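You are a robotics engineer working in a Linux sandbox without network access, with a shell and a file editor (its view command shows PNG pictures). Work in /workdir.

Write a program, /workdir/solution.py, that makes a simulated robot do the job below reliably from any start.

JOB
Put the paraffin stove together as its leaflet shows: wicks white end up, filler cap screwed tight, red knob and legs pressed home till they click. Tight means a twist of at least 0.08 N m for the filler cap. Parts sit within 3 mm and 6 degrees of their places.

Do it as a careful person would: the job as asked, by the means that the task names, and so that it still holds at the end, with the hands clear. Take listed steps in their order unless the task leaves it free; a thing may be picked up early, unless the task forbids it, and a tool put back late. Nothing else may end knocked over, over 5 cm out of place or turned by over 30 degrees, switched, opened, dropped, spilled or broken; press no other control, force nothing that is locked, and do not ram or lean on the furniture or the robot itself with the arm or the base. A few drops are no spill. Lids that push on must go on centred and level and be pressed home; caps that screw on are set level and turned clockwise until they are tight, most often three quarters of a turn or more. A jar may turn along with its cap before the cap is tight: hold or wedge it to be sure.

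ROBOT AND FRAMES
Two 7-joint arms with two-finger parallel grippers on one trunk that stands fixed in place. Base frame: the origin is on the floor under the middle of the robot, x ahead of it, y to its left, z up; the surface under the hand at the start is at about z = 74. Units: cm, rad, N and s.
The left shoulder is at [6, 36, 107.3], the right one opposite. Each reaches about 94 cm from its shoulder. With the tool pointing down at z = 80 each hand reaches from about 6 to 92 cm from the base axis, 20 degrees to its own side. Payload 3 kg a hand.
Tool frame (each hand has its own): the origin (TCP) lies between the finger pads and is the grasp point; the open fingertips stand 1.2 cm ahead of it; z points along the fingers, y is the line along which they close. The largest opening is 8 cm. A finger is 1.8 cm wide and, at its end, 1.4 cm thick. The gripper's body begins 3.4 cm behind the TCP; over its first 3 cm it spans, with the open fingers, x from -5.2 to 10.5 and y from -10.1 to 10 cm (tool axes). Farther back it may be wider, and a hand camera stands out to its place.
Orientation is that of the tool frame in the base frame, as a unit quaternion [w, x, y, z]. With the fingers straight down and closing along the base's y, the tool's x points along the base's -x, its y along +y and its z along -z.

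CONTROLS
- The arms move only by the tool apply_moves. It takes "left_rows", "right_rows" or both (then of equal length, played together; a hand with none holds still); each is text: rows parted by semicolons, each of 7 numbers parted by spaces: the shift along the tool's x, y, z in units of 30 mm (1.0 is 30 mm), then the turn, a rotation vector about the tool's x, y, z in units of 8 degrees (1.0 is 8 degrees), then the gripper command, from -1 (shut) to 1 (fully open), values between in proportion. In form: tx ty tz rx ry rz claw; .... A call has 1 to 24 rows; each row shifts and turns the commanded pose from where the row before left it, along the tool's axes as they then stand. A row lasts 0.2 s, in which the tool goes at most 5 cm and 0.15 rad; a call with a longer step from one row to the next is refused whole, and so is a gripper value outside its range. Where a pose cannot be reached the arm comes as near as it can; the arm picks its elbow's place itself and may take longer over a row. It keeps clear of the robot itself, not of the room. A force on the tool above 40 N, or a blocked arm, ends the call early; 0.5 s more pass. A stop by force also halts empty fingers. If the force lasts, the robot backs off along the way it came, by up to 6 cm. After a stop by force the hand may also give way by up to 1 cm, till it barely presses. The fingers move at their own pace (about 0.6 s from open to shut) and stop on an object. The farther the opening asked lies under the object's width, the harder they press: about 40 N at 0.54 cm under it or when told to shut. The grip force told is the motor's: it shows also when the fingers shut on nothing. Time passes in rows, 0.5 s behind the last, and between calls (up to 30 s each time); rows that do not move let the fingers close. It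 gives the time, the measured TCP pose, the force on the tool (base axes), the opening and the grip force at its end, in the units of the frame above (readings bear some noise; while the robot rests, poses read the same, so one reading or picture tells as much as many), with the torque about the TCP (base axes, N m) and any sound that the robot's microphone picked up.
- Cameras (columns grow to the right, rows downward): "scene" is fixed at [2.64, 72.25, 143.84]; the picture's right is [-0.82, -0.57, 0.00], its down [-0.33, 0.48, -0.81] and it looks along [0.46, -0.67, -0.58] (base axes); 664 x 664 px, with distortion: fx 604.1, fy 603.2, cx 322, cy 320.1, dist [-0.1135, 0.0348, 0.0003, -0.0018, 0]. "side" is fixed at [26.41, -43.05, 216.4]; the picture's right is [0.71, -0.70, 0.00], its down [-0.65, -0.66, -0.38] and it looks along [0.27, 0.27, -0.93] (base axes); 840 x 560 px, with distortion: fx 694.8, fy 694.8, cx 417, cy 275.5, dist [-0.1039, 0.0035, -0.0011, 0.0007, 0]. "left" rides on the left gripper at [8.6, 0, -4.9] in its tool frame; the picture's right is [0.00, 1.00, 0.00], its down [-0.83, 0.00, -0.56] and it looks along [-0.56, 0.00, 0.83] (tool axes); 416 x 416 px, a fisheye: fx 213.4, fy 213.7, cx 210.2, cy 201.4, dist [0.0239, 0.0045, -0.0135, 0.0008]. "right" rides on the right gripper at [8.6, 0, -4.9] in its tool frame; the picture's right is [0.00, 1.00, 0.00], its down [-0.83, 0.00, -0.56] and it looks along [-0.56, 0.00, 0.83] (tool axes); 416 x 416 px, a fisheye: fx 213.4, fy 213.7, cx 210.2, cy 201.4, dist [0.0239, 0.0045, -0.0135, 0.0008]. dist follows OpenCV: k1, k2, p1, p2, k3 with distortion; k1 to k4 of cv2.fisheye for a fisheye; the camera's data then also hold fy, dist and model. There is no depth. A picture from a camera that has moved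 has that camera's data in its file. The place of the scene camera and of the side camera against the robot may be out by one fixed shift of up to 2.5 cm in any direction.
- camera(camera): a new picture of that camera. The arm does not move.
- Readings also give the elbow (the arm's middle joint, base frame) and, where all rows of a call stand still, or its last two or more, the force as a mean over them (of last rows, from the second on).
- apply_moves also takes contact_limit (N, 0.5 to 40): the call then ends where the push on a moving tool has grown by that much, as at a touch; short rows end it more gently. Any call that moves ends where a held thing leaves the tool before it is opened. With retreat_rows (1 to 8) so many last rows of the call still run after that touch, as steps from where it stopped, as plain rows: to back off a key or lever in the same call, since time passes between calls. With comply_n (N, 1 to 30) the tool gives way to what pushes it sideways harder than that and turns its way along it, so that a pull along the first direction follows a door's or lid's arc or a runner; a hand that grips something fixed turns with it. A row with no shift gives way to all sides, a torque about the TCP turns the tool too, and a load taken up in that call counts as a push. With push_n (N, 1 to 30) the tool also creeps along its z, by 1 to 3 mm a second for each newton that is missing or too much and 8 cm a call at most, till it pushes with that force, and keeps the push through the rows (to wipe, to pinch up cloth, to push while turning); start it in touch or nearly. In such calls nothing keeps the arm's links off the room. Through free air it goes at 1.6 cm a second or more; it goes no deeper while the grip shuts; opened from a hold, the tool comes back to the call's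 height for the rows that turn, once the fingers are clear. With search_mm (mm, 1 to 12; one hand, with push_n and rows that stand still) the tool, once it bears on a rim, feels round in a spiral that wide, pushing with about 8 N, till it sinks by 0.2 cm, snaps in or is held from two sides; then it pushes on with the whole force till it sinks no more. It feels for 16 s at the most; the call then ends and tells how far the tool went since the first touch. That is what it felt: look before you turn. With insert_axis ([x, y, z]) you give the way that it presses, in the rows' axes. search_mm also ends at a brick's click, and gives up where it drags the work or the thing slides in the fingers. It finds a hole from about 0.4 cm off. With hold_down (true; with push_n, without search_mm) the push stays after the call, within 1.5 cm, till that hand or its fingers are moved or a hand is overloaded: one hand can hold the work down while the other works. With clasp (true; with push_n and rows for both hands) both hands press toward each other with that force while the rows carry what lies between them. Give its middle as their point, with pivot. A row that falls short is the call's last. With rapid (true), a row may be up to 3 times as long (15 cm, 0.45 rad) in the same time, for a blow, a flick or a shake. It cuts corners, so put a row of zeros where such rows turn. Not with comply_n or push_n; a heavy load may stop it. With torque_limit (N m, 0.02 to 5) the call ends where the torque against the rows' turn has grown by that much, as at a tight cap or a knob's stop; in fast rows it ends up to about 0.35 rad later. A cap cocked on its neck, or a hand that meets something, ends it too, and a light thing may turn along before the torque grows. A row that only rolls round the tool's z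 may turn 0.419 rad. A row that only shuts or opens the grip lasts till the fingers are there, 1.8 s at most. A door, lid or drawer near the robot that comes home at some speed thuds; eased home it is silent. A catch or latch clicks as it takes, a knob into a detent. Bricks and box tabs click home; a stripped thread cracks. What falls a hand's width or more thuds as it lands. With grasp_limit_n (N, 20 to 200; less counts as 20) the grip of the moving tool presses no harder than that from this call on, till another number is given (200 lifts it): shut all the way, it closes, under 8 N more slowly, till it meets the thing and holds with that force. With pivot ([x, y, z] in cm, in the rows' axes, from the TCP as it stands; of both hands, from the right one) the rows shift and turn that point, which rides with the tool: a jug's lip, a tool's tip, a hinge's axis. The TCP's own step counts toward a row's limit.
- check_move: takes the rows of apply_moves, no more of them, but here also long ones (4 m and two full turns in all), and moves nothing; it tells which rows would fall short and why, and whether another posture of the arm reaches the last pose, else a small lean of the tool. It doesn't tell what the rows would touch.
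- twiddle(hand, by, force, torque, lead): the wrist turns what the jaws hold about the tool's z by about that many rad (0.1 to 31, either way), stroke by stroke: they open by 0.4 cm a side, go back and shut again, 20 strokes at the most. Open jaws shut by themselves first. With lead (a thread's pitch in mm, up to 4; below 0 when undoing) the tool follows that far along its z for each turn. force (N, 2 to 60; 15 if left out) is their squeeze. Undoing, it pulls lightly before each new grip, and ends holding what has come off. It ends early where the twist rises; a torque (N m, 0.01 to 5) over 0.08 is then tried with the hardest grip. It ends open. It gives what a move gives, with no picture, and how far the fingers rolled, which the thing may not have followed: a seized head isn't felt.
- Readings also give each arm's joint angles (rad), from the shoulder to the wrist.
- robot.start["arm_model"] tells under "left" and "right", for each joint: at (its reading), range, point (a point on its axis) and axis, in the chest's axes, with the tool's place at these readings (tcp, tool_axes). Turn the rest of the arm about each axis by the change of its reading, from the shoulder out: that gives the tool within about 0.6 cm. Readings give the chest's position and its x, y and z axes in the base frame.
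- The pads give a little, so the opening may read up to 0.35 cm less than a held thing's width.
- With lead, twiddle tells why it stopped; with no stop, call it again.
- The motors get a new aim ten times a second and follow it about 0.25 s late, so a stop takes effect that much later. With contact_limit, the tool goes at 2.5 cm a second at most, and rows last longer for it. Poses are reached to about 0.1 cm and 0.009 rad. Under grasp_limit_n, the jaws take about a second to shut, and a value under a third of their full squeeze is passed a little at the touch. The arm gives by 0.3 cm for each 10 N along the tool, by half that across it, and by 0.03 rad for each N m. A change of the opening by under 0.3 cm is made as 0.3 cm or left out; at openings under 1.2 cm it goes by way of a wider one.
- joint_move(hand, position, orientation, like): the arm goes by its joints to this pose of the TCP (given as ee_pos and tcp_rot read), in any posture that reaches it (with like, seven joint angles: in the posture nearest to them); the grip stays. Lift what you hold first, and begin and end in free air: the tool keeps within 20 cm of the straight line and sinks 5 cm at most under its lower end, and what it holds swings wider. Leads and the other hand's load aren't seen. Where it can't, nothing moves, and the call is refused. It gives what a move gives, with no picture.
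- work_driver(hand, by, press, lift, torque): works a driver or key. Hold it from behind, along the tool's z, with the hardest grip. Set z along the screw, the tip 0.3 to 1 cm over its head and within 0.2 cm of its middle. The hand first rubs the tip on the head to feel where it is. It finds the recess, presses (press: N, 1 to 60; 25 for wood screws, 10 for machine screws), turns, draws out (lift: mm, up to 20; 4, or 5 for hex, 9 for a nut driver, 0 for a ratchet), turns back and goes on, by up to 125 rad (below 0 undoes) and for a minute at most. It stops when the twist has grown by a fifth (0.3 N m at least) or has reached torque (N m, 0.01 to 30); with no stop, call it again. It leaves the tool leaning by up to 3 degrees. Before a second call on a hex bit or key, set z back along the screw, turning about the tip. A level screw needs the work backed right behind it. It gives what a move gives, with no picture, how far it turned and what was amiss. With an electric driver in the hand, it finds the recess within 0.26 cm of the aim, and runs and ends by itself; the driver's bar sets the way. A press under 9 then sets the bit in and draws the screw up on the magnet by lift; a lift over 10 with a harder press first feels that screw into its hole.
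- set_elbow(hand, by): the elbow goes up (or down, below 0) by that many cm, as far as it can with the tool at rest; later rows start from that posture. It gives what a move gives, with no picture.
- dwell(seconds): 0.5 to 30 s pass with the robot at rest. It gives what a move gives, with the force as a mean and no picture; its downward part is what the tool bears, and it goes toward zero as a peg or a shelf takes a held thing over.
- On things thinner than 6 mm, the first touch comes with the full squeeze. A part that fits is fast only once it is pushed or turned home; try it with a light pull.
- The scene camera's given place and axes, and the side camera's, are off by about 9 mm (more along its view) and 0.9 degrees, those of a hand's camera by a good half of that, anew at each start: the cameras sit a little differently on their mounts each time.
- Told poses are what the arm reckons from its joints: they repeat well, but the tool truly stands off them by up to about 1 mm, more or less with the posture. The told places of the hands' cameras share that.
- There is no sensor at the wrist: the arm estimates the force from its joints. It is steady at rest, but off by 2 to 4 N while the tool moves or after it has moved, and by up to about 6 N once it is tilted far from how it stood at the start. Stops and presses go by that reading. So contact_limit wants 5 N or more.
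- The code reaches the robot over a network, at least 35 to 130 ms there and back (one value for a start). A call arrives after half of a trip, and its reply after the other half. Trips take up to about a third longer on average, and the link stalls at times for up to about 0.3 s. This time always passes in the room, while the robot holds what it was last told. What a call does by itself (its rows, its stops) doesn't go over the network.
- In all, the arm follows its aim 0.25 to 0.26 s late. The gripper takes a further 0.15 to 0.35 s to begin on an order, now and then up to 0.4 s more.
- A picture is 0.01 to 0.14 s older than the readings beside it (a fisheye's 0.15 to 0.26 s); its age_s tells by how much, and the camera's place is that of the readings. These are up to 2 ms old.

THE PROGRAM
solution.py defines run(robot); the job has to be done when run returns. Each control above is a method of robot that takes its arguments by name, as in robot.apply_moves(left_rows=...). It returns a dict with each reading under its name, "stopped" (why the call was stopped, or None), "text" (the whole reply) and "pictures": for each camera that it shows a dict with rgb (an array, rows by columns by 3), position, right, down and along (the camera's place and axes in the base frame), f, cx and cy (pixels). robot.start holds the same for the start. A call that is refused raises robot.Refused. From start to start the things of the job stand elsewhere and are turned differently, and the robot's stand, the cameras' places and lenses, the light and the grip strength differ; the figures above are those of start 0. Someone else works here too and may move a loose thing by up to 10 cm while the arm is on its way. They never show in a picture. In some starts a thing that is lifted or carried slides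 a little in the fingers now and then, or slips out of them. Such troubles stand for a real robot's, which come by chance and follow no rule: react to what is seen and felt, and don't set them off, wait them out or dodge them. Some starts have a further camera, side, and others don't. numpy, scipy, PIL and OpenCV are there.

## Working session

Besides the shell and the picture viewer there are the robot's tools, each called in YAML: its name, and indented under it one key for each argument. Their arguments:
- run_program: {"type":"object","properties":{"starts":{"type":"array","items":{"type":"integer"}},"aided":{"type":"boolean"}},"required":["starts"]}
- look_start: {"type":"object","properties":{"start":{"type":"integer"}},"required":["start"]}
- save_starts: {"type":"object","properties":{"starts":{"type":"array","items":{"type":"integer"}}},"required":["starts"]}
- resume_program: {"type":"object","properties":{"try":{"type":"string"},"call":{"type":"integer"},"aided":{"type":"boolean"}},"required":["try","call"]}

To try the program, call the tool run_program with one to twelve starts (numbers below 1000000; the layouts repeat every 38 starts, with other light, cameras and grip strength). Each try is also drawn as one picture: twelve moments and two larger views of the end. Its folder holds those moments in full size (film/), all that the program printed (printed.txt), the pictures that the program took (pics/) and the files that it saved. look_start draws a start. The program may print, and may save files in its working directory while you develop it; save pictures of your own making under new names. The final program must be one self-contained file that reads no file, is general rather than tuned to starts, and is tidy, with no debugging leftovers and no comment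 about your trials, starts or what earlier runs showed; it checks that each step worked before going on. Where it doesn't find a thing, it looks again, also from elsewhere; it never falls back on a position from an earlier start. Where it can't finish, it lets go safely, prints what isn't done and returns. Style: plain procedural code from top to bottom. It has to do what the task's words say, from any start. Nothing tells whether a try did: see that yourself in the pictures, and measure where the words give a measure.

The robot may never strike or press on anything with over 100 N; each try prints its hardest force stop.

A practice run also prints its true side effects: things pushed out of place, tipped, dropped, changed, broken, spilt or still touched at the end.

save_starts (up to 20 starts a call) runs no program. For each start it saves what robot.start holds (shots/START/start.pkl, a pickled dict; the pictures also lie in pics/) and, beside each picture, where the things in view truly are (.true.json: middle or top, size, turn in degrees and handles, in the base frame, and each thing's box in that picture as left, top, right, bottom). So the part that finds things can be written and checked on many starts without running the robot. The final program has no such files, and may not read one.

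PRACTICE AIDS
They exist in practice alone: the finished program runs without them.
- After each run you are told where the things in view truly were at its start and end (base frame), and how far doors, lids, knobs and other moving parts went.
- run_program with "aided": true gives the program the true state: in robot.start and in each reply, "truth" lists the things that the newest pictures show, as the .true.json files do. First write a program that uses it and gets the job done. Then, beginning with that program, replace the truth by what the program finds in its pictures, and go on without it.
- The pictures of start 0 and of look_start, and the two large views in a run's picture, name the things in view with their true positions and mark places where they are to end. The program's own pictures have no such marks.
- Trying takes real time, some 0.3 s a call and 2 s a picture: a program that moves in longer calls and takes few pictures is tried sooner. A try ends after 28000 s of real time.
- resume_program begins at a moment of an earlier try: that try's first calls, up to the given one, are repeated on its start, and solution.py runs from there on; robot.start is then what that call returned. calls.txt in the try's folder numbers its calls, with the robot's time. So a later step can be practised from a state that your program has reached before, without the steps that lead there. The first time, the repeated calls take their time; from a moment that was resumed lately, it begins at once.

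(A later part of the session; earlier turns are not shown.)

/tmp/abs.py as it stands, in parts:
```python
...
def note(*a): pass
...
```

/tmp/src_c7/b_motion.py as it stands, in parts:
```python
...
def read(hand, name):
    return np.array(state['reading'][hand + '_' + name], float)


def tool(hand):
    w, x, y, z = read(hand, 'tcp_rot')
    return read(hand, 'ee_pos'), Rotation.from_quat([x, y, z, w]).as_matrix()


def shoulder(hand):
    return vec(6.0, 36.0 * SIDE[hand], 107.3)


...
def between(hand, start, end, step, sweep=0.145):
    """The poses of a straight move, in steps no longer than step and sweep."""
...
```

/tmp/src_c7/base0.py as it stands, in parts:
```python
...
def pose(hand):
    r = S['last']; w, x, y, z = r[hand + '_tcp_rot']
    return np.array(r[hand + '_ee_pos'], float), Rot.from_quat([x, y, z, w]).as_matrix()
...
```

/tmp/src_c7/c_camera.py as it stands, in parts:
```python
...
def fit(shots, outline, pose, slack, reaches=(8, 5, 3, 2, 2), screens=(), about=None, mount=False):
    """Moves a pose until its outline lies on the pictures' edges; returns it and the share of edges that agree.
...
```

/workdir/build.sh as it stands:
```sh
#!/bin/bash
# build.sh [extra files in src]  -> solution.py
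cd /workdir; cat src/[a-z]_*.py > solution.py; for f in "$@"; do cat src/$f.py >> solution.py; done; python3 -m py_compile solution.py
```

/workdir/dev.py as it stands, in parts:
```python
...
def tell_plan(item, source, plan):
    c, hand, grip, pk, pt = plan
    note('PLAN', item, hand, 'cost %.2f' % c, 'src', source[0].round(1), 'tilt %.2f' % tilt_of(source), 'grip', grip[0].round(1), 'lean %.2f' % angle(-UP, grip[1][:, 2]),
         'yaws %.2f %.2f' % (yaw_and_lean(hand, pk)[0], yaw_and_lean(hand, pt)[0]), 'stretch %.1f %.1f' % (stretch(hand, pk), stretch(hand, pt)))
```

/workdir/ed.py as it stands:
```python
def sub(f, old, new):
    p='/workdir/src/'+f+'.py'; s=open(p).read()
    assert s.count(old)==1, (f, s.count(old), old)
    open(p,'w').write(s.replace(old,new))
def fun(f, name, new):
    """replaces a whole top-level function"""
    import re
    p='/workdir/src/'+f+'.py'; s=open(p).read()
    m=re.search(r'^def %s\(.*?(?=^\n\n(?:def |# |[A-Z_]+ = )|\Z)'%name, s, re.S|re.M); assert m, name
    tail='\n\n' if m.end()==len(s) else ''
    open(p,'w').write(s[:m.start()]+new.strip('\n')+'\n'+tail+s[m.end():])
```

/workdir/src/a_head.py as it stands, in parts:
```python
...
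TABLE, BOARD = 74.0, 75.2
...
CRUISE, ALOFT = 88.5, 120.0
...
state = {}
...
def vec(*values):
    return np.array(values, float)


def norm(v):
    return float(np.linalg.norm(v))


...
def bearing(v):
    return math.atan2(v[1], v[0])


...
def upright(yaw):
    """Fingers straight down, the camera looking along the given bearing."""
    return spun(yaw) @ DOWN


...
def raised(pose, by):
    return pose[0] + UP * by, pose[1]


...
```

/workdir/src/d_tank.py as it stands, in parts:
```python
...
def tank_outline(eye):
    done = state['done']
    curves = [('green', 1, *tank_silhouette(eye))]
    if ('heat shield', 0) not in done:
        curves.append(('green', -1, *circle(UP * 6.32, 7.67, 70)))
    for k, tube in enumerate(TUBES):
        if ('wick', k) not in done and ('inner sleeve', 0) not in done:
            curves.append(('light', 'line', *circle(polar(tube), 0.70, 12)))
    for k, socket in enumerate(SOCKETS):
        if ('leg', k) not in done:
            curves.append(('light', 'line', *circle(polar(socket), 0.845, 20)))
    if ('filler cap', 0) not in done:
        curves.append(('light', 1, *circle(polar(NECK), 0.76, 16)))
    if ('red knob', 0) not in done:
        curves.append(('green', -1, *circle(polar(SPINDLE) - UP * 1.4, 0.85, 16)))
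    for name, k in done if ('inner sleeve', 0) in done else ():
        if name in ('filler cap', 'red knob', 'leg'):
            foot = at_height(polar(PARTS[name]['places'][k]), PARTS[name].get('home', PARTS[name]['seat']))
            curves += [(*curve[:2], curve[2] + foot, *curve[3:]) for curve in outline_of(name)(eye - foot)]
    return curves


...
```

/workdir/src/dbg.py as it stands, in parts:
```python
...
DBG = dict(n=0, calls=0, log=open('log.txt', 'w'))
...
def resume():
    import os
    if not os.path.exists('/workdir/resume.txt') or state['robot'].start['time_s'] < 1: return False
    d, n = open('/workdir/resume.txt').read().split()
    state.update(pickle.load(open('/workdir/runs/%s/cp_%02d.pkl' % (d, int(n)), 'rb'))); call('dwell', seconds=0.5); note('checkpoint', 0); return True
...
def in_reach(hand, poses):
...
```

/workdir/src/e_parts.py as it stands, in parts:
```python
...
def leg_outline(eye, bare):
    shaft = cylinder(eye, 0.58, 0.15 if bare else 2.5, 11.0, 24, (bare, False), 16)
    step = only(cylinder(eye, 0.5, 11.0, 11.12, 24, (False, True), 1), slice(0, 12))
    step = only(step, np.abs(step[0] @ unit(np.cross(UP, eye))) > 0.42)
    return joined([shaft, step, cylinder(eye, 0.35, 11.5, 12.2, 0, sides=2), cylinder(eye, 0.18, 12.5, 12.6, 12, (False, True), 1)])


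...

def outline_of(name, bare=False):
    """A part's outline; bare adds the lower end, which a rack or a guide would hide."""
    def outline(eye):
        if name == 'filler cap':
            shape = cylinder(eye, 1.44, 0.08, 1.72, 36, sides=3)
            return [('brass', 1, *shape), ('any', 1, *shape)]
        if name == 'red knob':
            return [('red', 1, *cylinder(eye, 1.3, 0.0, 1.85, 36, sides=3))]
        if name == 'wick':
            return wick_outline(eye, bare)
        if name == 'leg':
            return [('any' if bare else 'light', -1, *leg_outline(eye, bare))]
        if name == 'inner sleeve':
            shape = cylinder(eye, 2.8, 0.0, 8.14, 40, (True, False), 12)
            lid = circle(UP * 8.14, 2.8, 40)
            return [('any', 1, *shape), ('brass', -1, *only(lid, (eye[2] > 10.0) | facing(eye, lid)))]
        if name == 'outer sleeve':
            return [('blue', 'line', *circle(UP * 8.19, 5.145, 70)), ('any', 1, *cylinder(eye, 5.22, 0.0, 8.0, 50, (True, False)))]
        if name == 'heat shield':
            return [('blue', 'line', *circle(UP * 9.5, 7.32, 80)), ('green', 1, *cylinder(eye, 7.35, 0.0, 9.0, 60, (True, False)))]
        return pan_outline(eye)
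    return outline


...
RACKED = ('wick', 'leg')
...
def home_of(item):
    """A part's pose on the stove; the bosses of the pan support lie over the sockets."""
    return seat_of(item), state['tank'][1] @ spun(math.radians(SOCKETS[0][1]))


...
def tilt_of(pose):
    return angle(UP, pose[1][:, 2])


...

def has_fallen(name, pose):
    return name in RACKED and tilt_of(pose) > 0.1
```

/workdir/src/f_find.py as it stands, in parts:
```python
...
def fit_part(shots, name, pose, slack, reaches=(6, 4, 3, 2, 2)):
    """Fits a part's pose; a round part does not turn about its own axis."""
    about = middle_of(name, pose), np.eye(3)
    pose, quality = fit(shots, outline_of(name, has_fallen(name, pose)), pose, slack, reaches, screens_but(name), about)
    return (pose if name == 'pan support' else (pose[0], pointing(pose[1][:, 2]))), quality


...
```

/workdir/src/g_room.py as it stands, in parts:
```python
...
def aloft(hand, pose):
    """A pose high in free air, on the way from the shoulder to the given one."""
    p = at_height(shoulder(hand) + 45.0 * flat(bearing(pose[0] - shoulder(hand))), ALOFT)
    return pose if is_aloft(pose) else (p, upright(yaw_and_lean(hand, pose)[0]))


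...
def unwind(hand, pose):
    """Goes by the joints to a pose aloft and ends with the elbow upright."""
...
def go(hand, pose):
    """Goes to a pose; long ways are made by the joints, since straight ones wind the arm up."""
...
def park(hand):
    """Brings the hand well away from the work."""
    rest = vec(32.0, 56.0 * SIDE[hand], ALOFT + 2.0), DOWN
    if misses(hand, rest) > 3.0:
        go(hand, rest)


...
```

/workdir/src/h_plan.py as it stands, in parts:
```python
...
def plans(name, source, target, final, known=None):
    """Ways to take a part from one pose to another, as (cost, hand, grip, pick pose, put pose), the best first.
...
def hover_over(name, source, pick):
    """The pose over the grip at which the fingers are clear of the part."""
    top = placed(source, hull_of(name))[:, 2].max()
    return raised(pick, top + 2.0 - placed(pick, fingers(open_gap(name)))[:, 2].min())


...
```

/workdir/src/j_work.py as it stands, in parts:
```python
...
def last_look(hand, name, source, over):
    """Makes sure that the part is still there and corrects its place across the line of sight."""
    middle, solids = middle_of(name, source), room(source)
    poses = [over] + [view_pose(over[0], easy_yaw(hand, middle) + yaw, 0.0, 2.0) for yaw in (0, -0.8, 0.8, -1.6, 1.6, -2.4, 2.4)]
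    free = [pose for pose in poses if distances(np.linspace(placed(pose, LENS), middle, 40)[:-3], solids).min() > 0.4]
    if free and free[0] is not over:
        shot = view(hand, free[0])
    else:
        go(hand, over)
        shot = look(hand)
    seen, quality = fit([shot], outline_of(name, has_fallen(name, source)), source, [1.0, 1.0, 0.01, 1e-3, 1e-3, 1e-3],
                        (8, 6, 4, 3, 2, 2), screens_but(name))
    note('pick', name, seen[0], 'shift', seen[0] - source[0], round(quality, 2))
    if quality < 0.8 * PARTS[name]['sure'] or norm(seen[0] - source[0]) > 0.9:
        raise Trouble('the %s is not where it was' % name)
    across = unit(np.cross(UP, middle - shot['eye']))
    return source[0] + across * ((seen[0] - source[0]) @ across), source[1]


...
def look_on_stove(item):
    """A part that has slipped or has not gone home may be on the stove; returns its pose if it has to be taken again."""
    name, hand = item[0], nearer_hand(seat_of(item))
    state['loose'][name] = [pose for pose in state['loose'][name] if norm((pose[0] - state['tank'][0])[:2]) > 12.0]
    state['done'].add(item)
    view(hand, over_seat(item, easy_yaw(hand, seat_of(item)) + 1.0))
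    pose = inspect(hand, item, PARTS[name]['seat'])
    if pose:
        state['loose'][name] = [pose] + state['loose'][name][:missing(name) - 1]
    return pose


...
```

```bash
cd /workdir && cp -r src /tmp/src_c8 && cat > /tmp/e.py <<'EOF'
exec(open('/workdir/ed.py').read())
sub('e_parts', '''def outline_of(name, bare=False):
    """A part's outline; bare adds the lower end, which a rack or a guide would hide."""''', '''def outline_of(name, bare=False, on_wood=False):
    """A part's outline; bare adds the lower end, which a rack or a guide would hide."""''')
sub('e_parts', "[('any' if bare else 'light', -1, *leg_outline(eye, bare))]", "[('light' if on_wood and not bare else 'any', -1, *leg_outline(eye, bare))]")
sub('e_parts', '''def has_fallen(name, pose):
    return name in RACKED and tilt_of(pose) > 0.1
''', '''def has_fallen(name, pose):
    return name in RACKED and tilt_of(pose) > 0.1


def is_on_stove(pose):
    return norm((pose[0] - state['tank'][0])[:2]) < 11.0 and pose[0][2] > BOARD + 3.0


def outline_at(name, pose):
    return outline_of(name, has_fallen(name, pose), not is_on_stove(pose))
''')
sub('f_find', "fit(shots, outline_of(name, has_fallen(name, pose)), pose, slack", "fit(shots, outline_at(name, pose), pose, slack")
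sub('j_work', "fit([shot], outline_of(name, has_fallen(name, source)), source,", "fit([shot], outline_at(name, source), source,")
sub('d_tank', "for curve in outline_of(name)(eye - foot)]", "for curve in outline_of(name, on_wood=True)(eye - foot)]")
sub('j_work', "if norm((pose[0] - state['tank'][0])[:2]) > 12.0]", "if not is_on_stove(pose)]")
EOF
python3 /tmp/e.py && ./build.sh dbg && grep -n "outline_of" src/[a-z]_*.py; cat rs.sh; cat sm.py
```

```text
src/d_tank.py:32:            curves += [(*curve[:2], curve[2] + foot, *curve[3:]) for curve in outline_of(name, on_wood=True)(eye - foot)]
src/e_parts.py:38:def outline_of(name, bare=False, on_wood=False):
src/e_parts.py:140:    return outline_of(name, has_fallen(name, pose), not is_on_stove(pose))
src/j_work.py:76:    fits = [fit(shots, outline_of(name, True), guess, slack, (8, 6, 4, 3, 2, 2), about=(tips, EYE)) for guess in guesses]
#!/bin/bash
# rs.sh run_dir n : prepares a resume from checkpoint n, prints the call number
t=$(grep -E "checkpoint $2\$" /workdir/runs/$1/log.txt | tail -1 | awk '{print $1}'); echo "$1 $2" > /workdir/resume.txt
awk -v t=$t '$2<t+0.55{n=$1; l=$0} END{print l}' /workdir/runs/$1/calls.txt
import sys,glob,re,numpy as np
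# anomalies in the logs of a run
def nums(t): return [float(v) for v in re.findall(r'-?\d+\.?\d*(?:e-?\d+)?',t)]
for d in sorted(glob.glob('/workdir/runs/%s*'%sys.argv[1]),key=lambda d:int(d.split('start')[-1])):
    L=open(d+'/log.txt').read().split('\n'); out=[]; cur=''; n=0
    for l in L:
        m=re.match(r'\s*(\d+) (p\d+) (.*)',l)
        if not m: continue
        t,p,b=m.groups(); b=b.strip(); bad=False
        if b.startswith('checkpoint'): n=int(b.split()[1])
        if b.startswith('PLAN'): cur=re.search(r"\('([a-z ]+)'",b).group(1); bad=cur=='rest' or float(re.search(r'lean (\S+)',b).group(1))>.6
        if b.startswith(('TROUBLE','end ','NOTE')) or 'search_mm' in b: bad=True
        if b.startswith('spy over') and 'thought [' in b and '[] thought' not in b:
            a,c=b.split('thought'); a=nums(a); c=nums(c); e=np.abs(np.array(a[:3])-c[:3]); bad=0.2<e.max()<5 or a[3]>3
        if b.startswith('spy end') and '[] thought' not in b: bad=nums(b.split('thought')[0])[3]>2
        if b.startswith('pick'): v=nums(b.split('shift')[1]); bad=max(map(abs,v[:3]))>.3 or v[3]<.45
        if b.startswith('held'): v=nums(b); bad=max(map(abs,v[:3]))>.25 or max(map(abs,v[3:6]))>.06 or v[6]<.35
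        if b.startswith('tank') and 'shift' in b: v=nums(b.split('shift')[1]); bad=max(map(abs,v[:3]))>.2 or v[4]<.5
        if b.startswith('home'): v=nums(b); bad=max(map(abs,v[:2]))>.25 or abs(v[2]+(.4 if cur=='filler cap' else 0))>.25 or v[3]>.05 or v[4]<.35
        if bad: out.append('  %s %s %s: %s'%(t,p,cur[:6],re.sub(r'\s+',' ',b)[:170]))
    print('==',d.split('/')[-1],'done',n); print('\n'.join(out[:int(sys.argv[2]) if len(sys.argv)>2 else 14]))
```

resume_program:
  try: "037_start13"
  call: 132
  aided: true

```text
start 13: the program ran to its end; ended at 1237 s after 2028 calls; force stops 0; side effects: none; picture: runs/039_start13/film.png
truly, at the start (base frame, cm): stove tank middle [44.9, 10.4, 79.1], turned -90.0 degrees; wick middle [35.8, -7.1, 77.5], turned -90.0 degrees; wick middle [35.8, -11.1, 77.5], turned -90.0 degrees; wick middle [35.8, -15.1, 77.5], turned -90.0 degrees; wick middle [35.7, -19.1, 77.5], turned -90.0 degrees; wick middle [40.8, -7.1, 77.5], turned -90.0 degrees; wick middle [40.8, -11.1, 77.5], turned -90.0 degrees; wick middle [40.8, -15.1, 77.5], turned -90.0 degrees; heat shield middle [61.8, -32.3, 79.5], turned -48.0 degrees; wick middle [40.7, -19.1, 77.5], turned -90.0 degrees; inner flame sleeve middle [40.5, -25.1, 79.5], turned 162.0 degrees; outer flame sleeve middle [50.3, -11.5, 79.3], turned 23.0 degrees; pan support middle [60.1, 46.3, 76.5], turned 106.0 degrees; stove leg middle [36.6, 43.9, 81.5], turned -90.0 degrees; stove leg middle [36.5, 38.4, 81.5], turned -90.0 degrees; filler cap middle [35.6, 27.0, 76.1], turned -120.0 degrees
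truly, at the end (base frame, cm): stove tank middle [44.9, 10.3, 79.1], turned -90.0 degrees; wick middle [35.8, -7.1, 77.5], turned -90.0 degrees; wick middle [35.8, -11.1, 77.5], turned -90.0 degrees; wick middle [35.8, -15.1, 77.5], turned -90.0 degrees; wick middle [35.7, -19.1, 77.5], turned -90.0 degrees; wick middle [40.8, -7.1, 77.5], turned -90.0 degrees; wick middle [40.8, -11.1, 77.5], turned -90.0 degrees; wick middle [40.8, -15.1, 77.5], turned -90.0 degrees; heat shield middle [61.8, -32.3, 79.5], turned -48.0 degrees; wick middle [40.7, -19.1, 77.5], turned -90.0 degrees; inner flame sleeve middle [40.5, -25.1, 79.5], turned 162.0 degrees; outer flame sleeve middle [50.3, -11.5, 79.3], turned 23.0 degrees; pan support middle [60.1, 46.3, 76.5], turned 106.0 degrees; stove leg middle [36.6, 43.9, 81.5], turned -90.0 degrees; stove leg middle [36.5, 38.4, 81.5], turned -90.0 degrees; filler cap middle [38.4, 2.5, 81.4], turned -17.0 degrees
Trying again: there is no way to take the red knob
Trying again: there is no way to take the red knob
Trying again: there is no way to take the red knob
Trying again: there is no way to take the red knob
Trying again: there is no way to take the red knob
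Stopped: too many tries have failed
Not done: red knob, wick, inner sleeve, outer sleeve, heat shield, leg, pan support
```

```bash
cd /workdir && grep -v stock runs/039_start13/log.txt | cut -c1-520 | head -40; grep "stock red" runs/039_start13/log.txt | head -5; ls runs/039_start13 | head -30
```

```text
 342 p0 checkpoint 0
 348 p0 unwind [-0.68 -0.73  0.01  2.35  0.01  1.51 -0.67] [ 32.08 -56.01 121.98] None None
 352 p0 unwind [-0.16 -0.35 -0.02  2.11 -0.01  1.38 -2.47] [ 50.23  44.43 119.99] None None
 373 p3 unwind [-0.68 -0.73  0.02  2.35  0.01  1.51 -0.67] [ 31.98  55.94 121.97] None None
 377 p3 unwind [ 1.21 -0.35  0.03  2.11  0.01  1.38  1.08] [ 20.42   6.73 119.98] None None
 377 p3 NOTE CM right 5 [[32.0, 42.0, 92.0], [32.0, 42.0, 77.0], [32.0, 42.0, 93.0], [38.0, 18.0, 93.0], [38.0, 18.0, 82.0]] right hand would fall short: row 1, 2, 3, 4 (row 1: the arm would meet the other arm; short by 24.1 cm and 0.262 rad; another posture of the arm reaches the last pose)
 377 p3 NOTE CM right 5 [[32.0, 42.0, 92.0], [32.0, 42.0, 77.0], [32.0, 42.0, 92.0], [38.0, 18.0, 92.0], [38.0, 18.0, 82.0]] right hand would fall short: row 1, 2, 3, 4 (row 1: the arm would meet the other arm; short by 24.1 cm and 0.262 rad; another posture of the arm reaches the last pose)
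 377 p3 NOTE CM right 5 [[32.0, 42.0, 92.0], [32.0, 42.0, 77.0], [32.0, 42.0, 93.0], [38.0, 18.0, 93.0], [38.0, 18.0, 82.0]] right hand would fall short: row 1, 2, 3, 4 (row 1: the arm would meet the other arm; short by 24.0 cm and 0.244 rad; another posture of the arm reaches the last pose)
 377 p3 TROUBLE (('red knob', 0),) there is no way to take the red knob 
 453 p3 unwind [-0.68 -0.72  0.02  2.35  0.01  1.52 -0.67] [ 32.08 -55.96 121.97] None None
 456 p3 unwind [ 0.48 -0.35  0.02  2.11  0.01  1.38  0.2 ] [ 45.51  14.37 119.95] None None
 465 p6 tank [44.91 10.32 75.26] shift [-0.02 -0.01  0.11] -0.0104 0.71
 465 p6 home [0.18 0.   0.19] 0.001 0.06 0.0
 465 p6   spy end [] thought  [([44.9, 10.3, 79.1], -90.0)]
 470 p7 tank [44.94 10.31 75.24] shift [ 0.04 -0.01 -0.02] -0.0001 0.7
 470 p7 home [-0.01 -0.15  0.52] 0.001 0.11 0.0
 470 p7   spy end [] thought  [([44.9, 10.3, 79.1], -90.0)]
 476 p8 tank [44.94 10.31 75.24] shift [-0.01  0.    0.  ] -0.0004 0.69
 476 p8 home [-0.02 -0.11  0.54] 0.001 0.12 0.0
 476 p8   spy end [] thought  [([44.9, 10.3, 79.1], -90.0)]
 476 p8 NOTE stray [-0.02 -0.11  0.54] 0.001 [0.12, 0.12, 0.07]
 482 p8 unwind [-0.68 -0.73  0.01  2.35  0.01  1.52 -0.67] [ 31.93  56.03 121.97] None None
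 486 p8 unwind [ 0.89 -0.35  0.02  2.11  0.01  1.38  0.91] [ 33.54  -0.33 120.02] None None
 509 p13 unwind [-0.68 -0.72  0.02  2.35  0.01  1.52 -0.67] [ 31.95 -55.98 121.98] None None
 511 p13 unwind [ 0.23 -0.35  0.01  2.11  0.    1.38  0.24] [ 49.73  25.38 120.01] None None
 528 p18 tank [44.9  10.32 75.22] shift [-0.04  0.   -0.02] 0.0037 0.82
 562 p21 unwind [-0.68 -0.73  0.02  2.35  0.01  1.52 -0.67] [ 31.99  55.96 121.99] None None
 565 p21 unwind [ 1.2  -0.35  0.04  2.1   0.01  1.39  1.03] [ 20.31   6.7  120.02] None None
 565 p21 TROUBLE (('red knob', 0),) there is no way to take the red knob 
 641 p21 unwind [-0.68 -0.72  0.02  2.35  0.01  1.52 -0.67] [ 31.96 -55.98 121.98] None None
 644 p21 unwind [ 0.48 -0.35  0.02  2.11  0.01  1.38  0.19] [ 45.52  14.47 120.  ] None None
 654 p24 tank [44.9  10.31 75.26] shift [-0.   -0.    0.04] -0.0029 0.72
 654 p24 home [-0.03  0.11 -0.04] 0.001 0.07 0.0
 654 p24   spy end [] thought  [([44.9, 10.3, 79.1], -90.0)]
 659 p25 tank [44.96 10.31 75.23] shift [ 0.06 -0.01 -0.03] 0.0002 0.69
 659 p25 home [-0.   -0.19  0.45] 0.002 0.1 0.0
 659 p25   spy end [] thought  [([44.9, 10.3, 79.1], -90.0)]
 665 p26 tank [44.94 10.31 75.23] shift [-0.01  0.01  0.  ] -0.0009 0.66
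 665 p26 home [-0.02 -0.12  0.53] 0.001 0.11 0.0
 665 p26   spy end [] thought  [([44.9, 10.3, 79.1], -90.0)]
 365 p3 stock red knob [32.67, 41.7, 75.2] t0.00 q0.64 s0.77;
 528 p18 stock red knob [32.69, 41.7, 75.2] t0.00 q0.77 s0.85;
 553 p21 stock red knob [32.67, 41.72, 75.2] t0.00 q0.67 s0.77;
 715 p36 stock red knob [32.69, 41.71, 75.2] t0.00 q0.77 s0.93;
 741 p39 stock red knob [32.68, 41.74, 75.2] t0.00 q0.66 s0.77;
calls.txt
film
film.png
joints.txt
log.txt
p001.pkl
p002.pkl
p003.pkl
p004.pkl
p005.pkl
p006.pkl
p007.pkl
p008.pkl
p009.pkl
p010.pkl
p011.pkl
p012.pkl
p013.pkl
p014.pkl
p015.pkl
p016.pkl
p017.pkl
p018.pkl
p019.pkl
p020.pkl
p021.pkl
p022.pkl
p023.pkl
p024.pkl
p025.pkl
```

View /workdir/runs/039_start13/film.png

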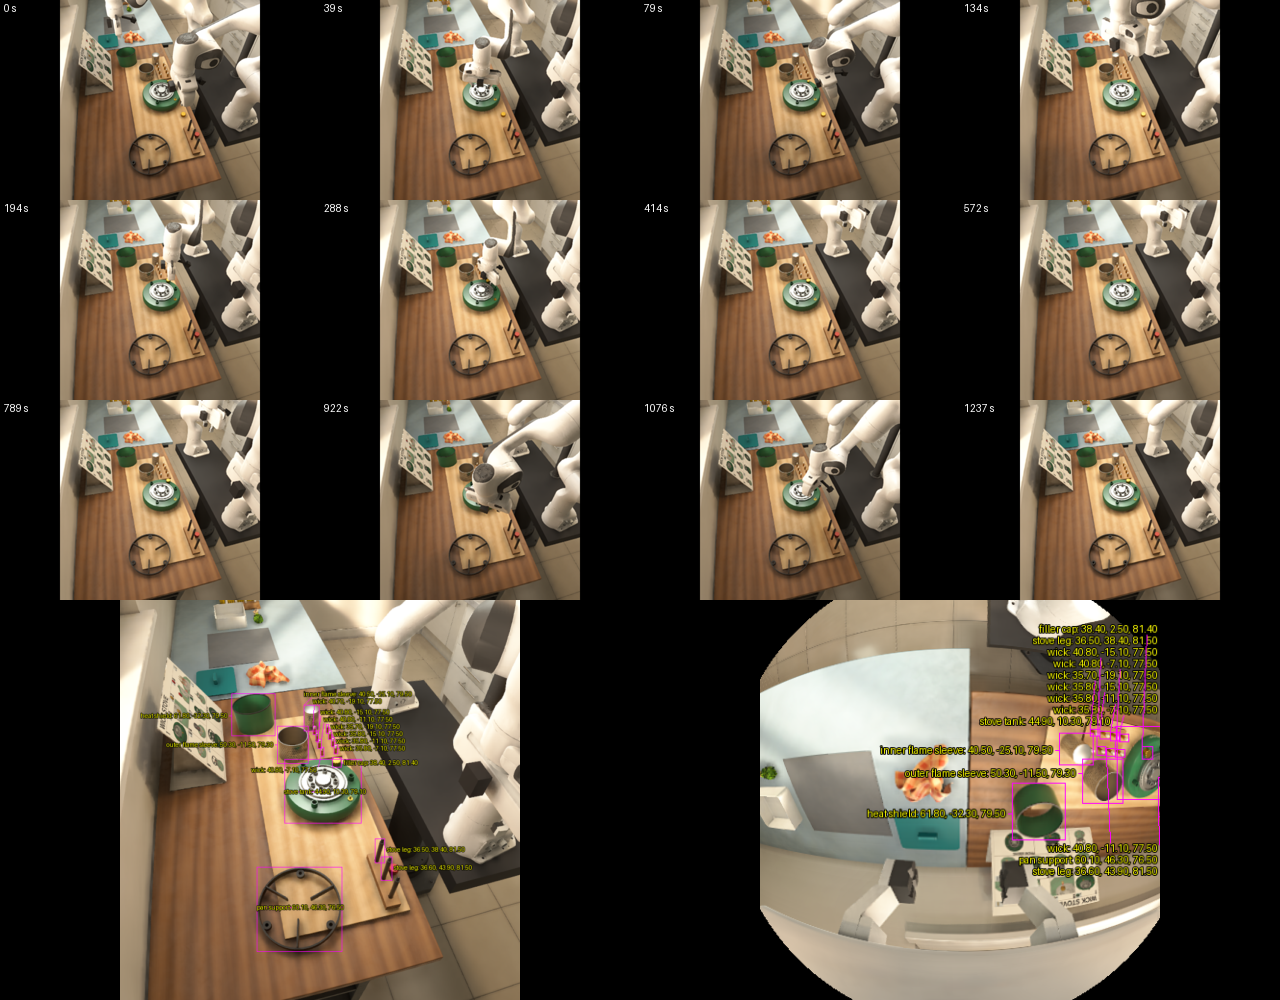

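```bash
cd /workdir; cat /tmp/kn.py; cat dev.py
```

```text
exec(open('/workdir/dev.py').read()); fake_robot()
for d in sys.argv[1:]:
    cp(d,0); state['tried']=[]
    state['loose']['filler cap']=[]; state['done'].add(('filler cap',0))
    if 'start6' in d: state['loose']['red knob']=[(vec(40.5,37.31,75.2),EYE)]
    src=state['loose']['red knob'][0]
    legs=sorted(state['loose']['leg'],key=lambda p:p[0][1])
    print(d,'knob',src[0],'tilt',round(tilt_of(src),2),'rel',(src[0]-legs[1][0])@state['board'][1],'tank',state['tank'][0], 'edge',past_edge(src[0])[0])
    f=plans('red knob',src,home_of(('red knob',0)),True)
    for p in f[:2]: tell_plan('direct',src,p)
    for p,t in plan_rest(('red knob',0),src): tell_plan('rest',src,p)
import pickle, glob, json, sys, time
for _f in sorted(glob.glob('/workdir/src/[a-z]_*.py')): exec(compile(open(_f).read(), _f, 'exec'))
np.set_printoptions(precision=3, suppress=True, linewidth=160)
state.update(done=set(), mount={h: np.zeros(6) for h in SIDE}, balance={h: np.ones(3, np.float32) for h in SIDE})
def load(f, setstate=False):
    s = pickle.load(open(f, 'rb'))
    h = s['hand']; q = Rotation.from_matrix(s['tool'][1]).as_quat()
    state['reading'] = {h + '_tcp_rot': [q[3], *q[:3]], h + '_ee_pos': s['tool'][0], h + '_opening': s['gap']}
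    pic = dict(rgb=s['raw'], position=s['eye'], right=s['axes'][:, 0], down=s['axes'][:, 1], along=s['axes'][:, 2], f=s['focus'][0], fy=s['focus'][1], cx=s['centre'][0], cy=s['centre'][1], dist=s['lens'])
    if setstate:
        state['mount'] = dict(s['mount']); state['done'] = set(s['done'])
        if s['tank'] is not None: state['tank'] = s['tank']
    o = make_shot(h, pic); o['raw'] = s['raw']; o['truth'] = s.get('truth'); o['name'] = f.split('/')[-1][:-4]; o['extra'] = s.get('extra'); return o
def truth(s):
    T = {}
    for f in sorted(glob.glob(f'/workdir/shots/{s % 38}/pics/*.true.json')):
        for t in json.load(open(f))['things']: T[(t['name'], tuple(t['centre']))] = t
    return list(T.values())
def draw(shot, items=(), sc=2, at=None, half=60):
    im = cv2.resize(np.ascontiguousarray(shot['raw'][:, :, ::-1]), None, fx=sc, fy=sc, interpolation=cv2.INTER_CUBIC)
    for outline, (p, R) in items:
        for c in outline((camera(shot)[0] - p) @ R):
            for u in project(shot, p + c[2] @ R.T): cv2.circle(im, tuple((((u + 0.5) * sc - 0.5) * 16).astype(int)), 12, (255, 0, 255), -1, cv2.LINE_AA, 4)
    if at is not None:
        u = project(shot, at) * sc; im = cv2.getRectSubPix(im, (int(2 * half * sc), int(2 * half * sc)), (float(u[0]), float(u[1])))
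    cv2.putText(im, shot['name'], (4, 14), 0, 0.45, (0, 255, 255), 1)
    return im
def show(ims, cols, out='/workdir/pics/v.png'):
    h = max(i.shape[0] for i in ims); w = max(i.shape[1] for i in ims)
    ims = [cv2.copyMakeBorder(i, 0, h - i.shape[0], 0, w - i.shape[1], 0) for i in ims]
    while len(ims) % cols: ims.append(np.zeros_like(ims[0]))
    cv2.imwrite(out, np.vstack([np.hstack(ims[i:i + cols]) for i in range(0, len(ims), cols)]))
def dataset(s, run='008', fresh=False):
    """per-hand calibration; returns cal+survey shots"""
    import os
    d = f'/workdir/runs/{run}_start{s}'; cache = f'/tmp/cal_{run}_{s}.pkl'
    state['mount'] = {h: np.zeros(6) for h in SIDE}; state['done'] = set(); state['tanks'] = {}
    state['balance'] = {h: np.ones(3, np.float32) for h in SIDE}
    if os.path.exists(cache) and not fresh: state.update(pickle.load(open(cache, 'rb')))
    else:
        for h in SIDE:
            cal = [load(f'{d}/cal_{h}{k}.pkl') for k in range(5)]
            c, sc = tank_middle(cal[:1]); yaw = tank_yaw(cal[:1], c)
            state['tank'], q = fit(cal, tank_outline, (at_height(c, BOARD), turn(UP * yaw)), [2, 2, 0.02, 0.001, 0.001, 0.1], (16, 12, 8, 6, 4, 3, 2, 2, 2), mount=True)
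            state['tanks'][h] = state['tank']; state['q_' + h] = (round(sc, 2), round(q, 2))
            state['balance'][h] = white_balance(cal, state['tank'][0])
        pickle.dump({k: state[k] for k in ('mount', 'tanks', 'tank', 'balance')}, open(cache, 'wb'))
    return [load(f'{d}/cal_{h}0.pkl') for h in SIDE] + [load(f'{d}/sv_{h}{k}.pkl') for h in SIDE for k in range(3)]
STARTS = (0, 4, 5, 8, 13, 14, 16, 18, 20, 23, 28)
TN = {'filler cap': 'filler cap', 'wick': 'wick', 'leg': 'stove leg', 'inner sleeve': 'inner flame sleeve', 'outer sleeve': 'outer flame sleeve', 'heat shield': 'heat shield', 'pan support': 'pan support', 'red knob': 'xx'}
FN = {'filler cap': 'cap', 'wick': 'wicks', 'leg': 'legs', 'inner sleeve': 'inner', 'outer sleeve': 'outer', 'heat shield': 'shield', 'pan support': 'pan', 'red knob': 'knob'}
def trues(s, name): return [t for t in truth(s) if t['name'] == TN[name]]
def scene(s):
    import os
    shots = dataset(s); c = f'/tmp/board_{s}.pkl'
    if not os.path.exists(c):
        state['board'], q = find_board(shots); pickle.dump((state['board'], find_leaflet(shots)[1:]), open(c, 'wb'))
    state['board'], state['leaflet'] = pickle.load(open(c, 'rb'))
    return shots
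def note(*a): print(*a)
def spy(*a): pass
def cp(d, n=0):
    import os
    d = glob.glob('/workdir/runs/%s*' % d)[0]
    state.update(pickle.load(open('%s/cp_%02d.pkl' % (d, n), 'rb'))); return d
def pic(d, n, setstate=True):
    f = glob.glob('/workdir/runs/%s*' % d)[0] + '/p%03d.pkl' % n
    s = pickle.load(open(f, 'rb'))
    if setstate: state.update(s['state'])
    o = load(f); o['name'] = 'p%d' % n; return o
def fake_robot():
    global in_reach, use, is_aloft, tool
    is_aloft = lambda p: False
    tool = lambda h, t=tool: t(h) if h + "_ee_pos" in state.get("reading", {}) else (UP * 100, DOWN)
    use = lambda hand: None
    state.setdefault('tried', [])
    in_reach = lambda hand, poses: all(stretch(hand, p) < 71.6 for p in poses)
def tell_plan(item, source, plan):
    c, hand, grip, pk, pt = plan
    note('PLAN', item, hand, 'cost %.2f' % c, 'src', source[0].round(1), 'tilt %.2f' % tilt_of(source), 'grip', grip[0].round(1), 'lean %.2f' % angle(-UP, grip[1][:, 2]),
         'yaws %.2f %.2f' % (yaw_and_lean(hand, pk)[0], yaw_and_lean(hand, pt)[0]), 'stretch %.1f %.1f' % (stretch(hand, pk), stretch(hand, pt)))
```

```bash
cd /workdir && cat > src/e14.py <<'EOF'
def run(robot):
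    state.update(robot=robot, reading=robot.start)
    resume()
    item = ('red knob', 0); source = state['loose']['red knob'][0]
    found = plans('red knob', source, home_of(item), True)
    for p in found[:6]: tell_plan(item, source, p)
    plan = found[0]
    _, hand, grip, pick, put = plan
    park('left'); go(hand, aloft(hand, pick))
    over = hover_over('red knob', source, pick)
    for rest in [(32, 56, 122), (32, 56, 135), (20, 64, 122), (8, 68, 122), (-5, 66, 122), (20, 70, 122)]:
        p = vec(*rest); b = bearing(p - shoulder('left'))
        try:
            unwind('left', (p, upright(b - 0.68)))
        except Trouble as t:
            note('refused', rest, t); continue
        DBG['calls'] = 0
        note(rest, read('left', 'elbow'), in_reach(hand, [raised(over, max(0.0, CRUISE + 3.0 - over[0][2])), pick]))
        DBG['calls'] = 0
        top = raised(over, max(0.0, CRUISE + 3.0 - over[0][2]))
        note('  fine', in_reach(hand, between(hand, tool(hand), top, 5, 0.3) + [pick]))
    park('left')
EOF
./build.sh dbg e14
```

```text
(no output)
```

resume_program:
  try: "037_start13"
  call: 132

```text
start 13: the program ran to its end; ended at 364 s after 22 calls; force stops 0; side effects: none; picture: runs/040_start13/film.png
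truly, at the start (base frame, cm): stove tank middle [44.9, 10.4, 79.1], turned -90.0 degrees; wick middle [35.8, -7.1, 77.5], turned -90.0 degrees; wick middle [35.8, -11.1, 77.5], turned -90.0 degrees; wick middle [35.8, -15.1, 77.5], turned -90.0 degrees; wick middle [35.7, -19.1, 77.5], turned -90.0 degrees; wick middle [40.8, -7.1, 77.5], turned -90.0 degrees; wick middle [40.8, -11.1, 77.5], turned -90.0 degrees; wick middle [40.8, -15.1, 77.5], turned -90.0 degrees; heat shield middle [61.8, -32.3, 79.5], turned -48.0 degrees; wick middle [40.7, -19.1, 77.5], turned -90.0 degrees; inner flame sleeve middle [40.5, -25.1, 79.5], turned 162.0 degrees; outer flame sleeve middle [50.3, -11.5, 79.3], turned 23.0 degrees; pan support middle [60.1, 46.3, 76.5], turned 106.0 degrees; stove leg middle [36.6, 43.9, 81.5], turned -90.0 degrees; stove leg middle [36.5, 38.4, 81.5], turned -90.0 degrees; filler cap middle [35.6, 27.0, 76.1], turned -120.0 degrees
truly, at the end (base frame, cm): stove tank middle [44.9, 10.3, 79.1], turned -90.0 degrees; wick middle [35.8, -7.1, 77.5], turned -90.0 degrees; wick middle [35.8, -11.1, 77.5], turned -90.0 degrees; wick middle [35.8, -15.1, 77.5], turned -90.0 degrees; wick middle [35.7, -19.1, 77.5], turned -90.0 degrees; wick middle [40.8, -7.1, 77.5], turned -90.0 degrees; wick middle [40.8, -11.1, 77.5], turned -90.0 degrees; wick middle [40.8, -15.1, 77.5], turned -90.0 degrees; heat shield middle [61.8, -32.3, 79.5], turned -48.0 degrees; wick middle [40.7, -19.1, 77.5], turned -90.0 degrees; inner flame sleeve middle [40.5, -25.1, 79.5], turned 162.0 degrees; outer flame sleeve middle [50.3, -11.5, 79.3], turned 23.0 degrees; pan support middle [60.1, 46.3, 76.5], turned 106.0 degrees; stove leg middle [36.6, 43.9, 81.5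], turned -90.0 degrees; stove leg middle [36.5, 38.4, 81.5], turned -90.0 degrees; filler cap middle [38.4, 2.5, 81.4], turned -17.0 degrees
```

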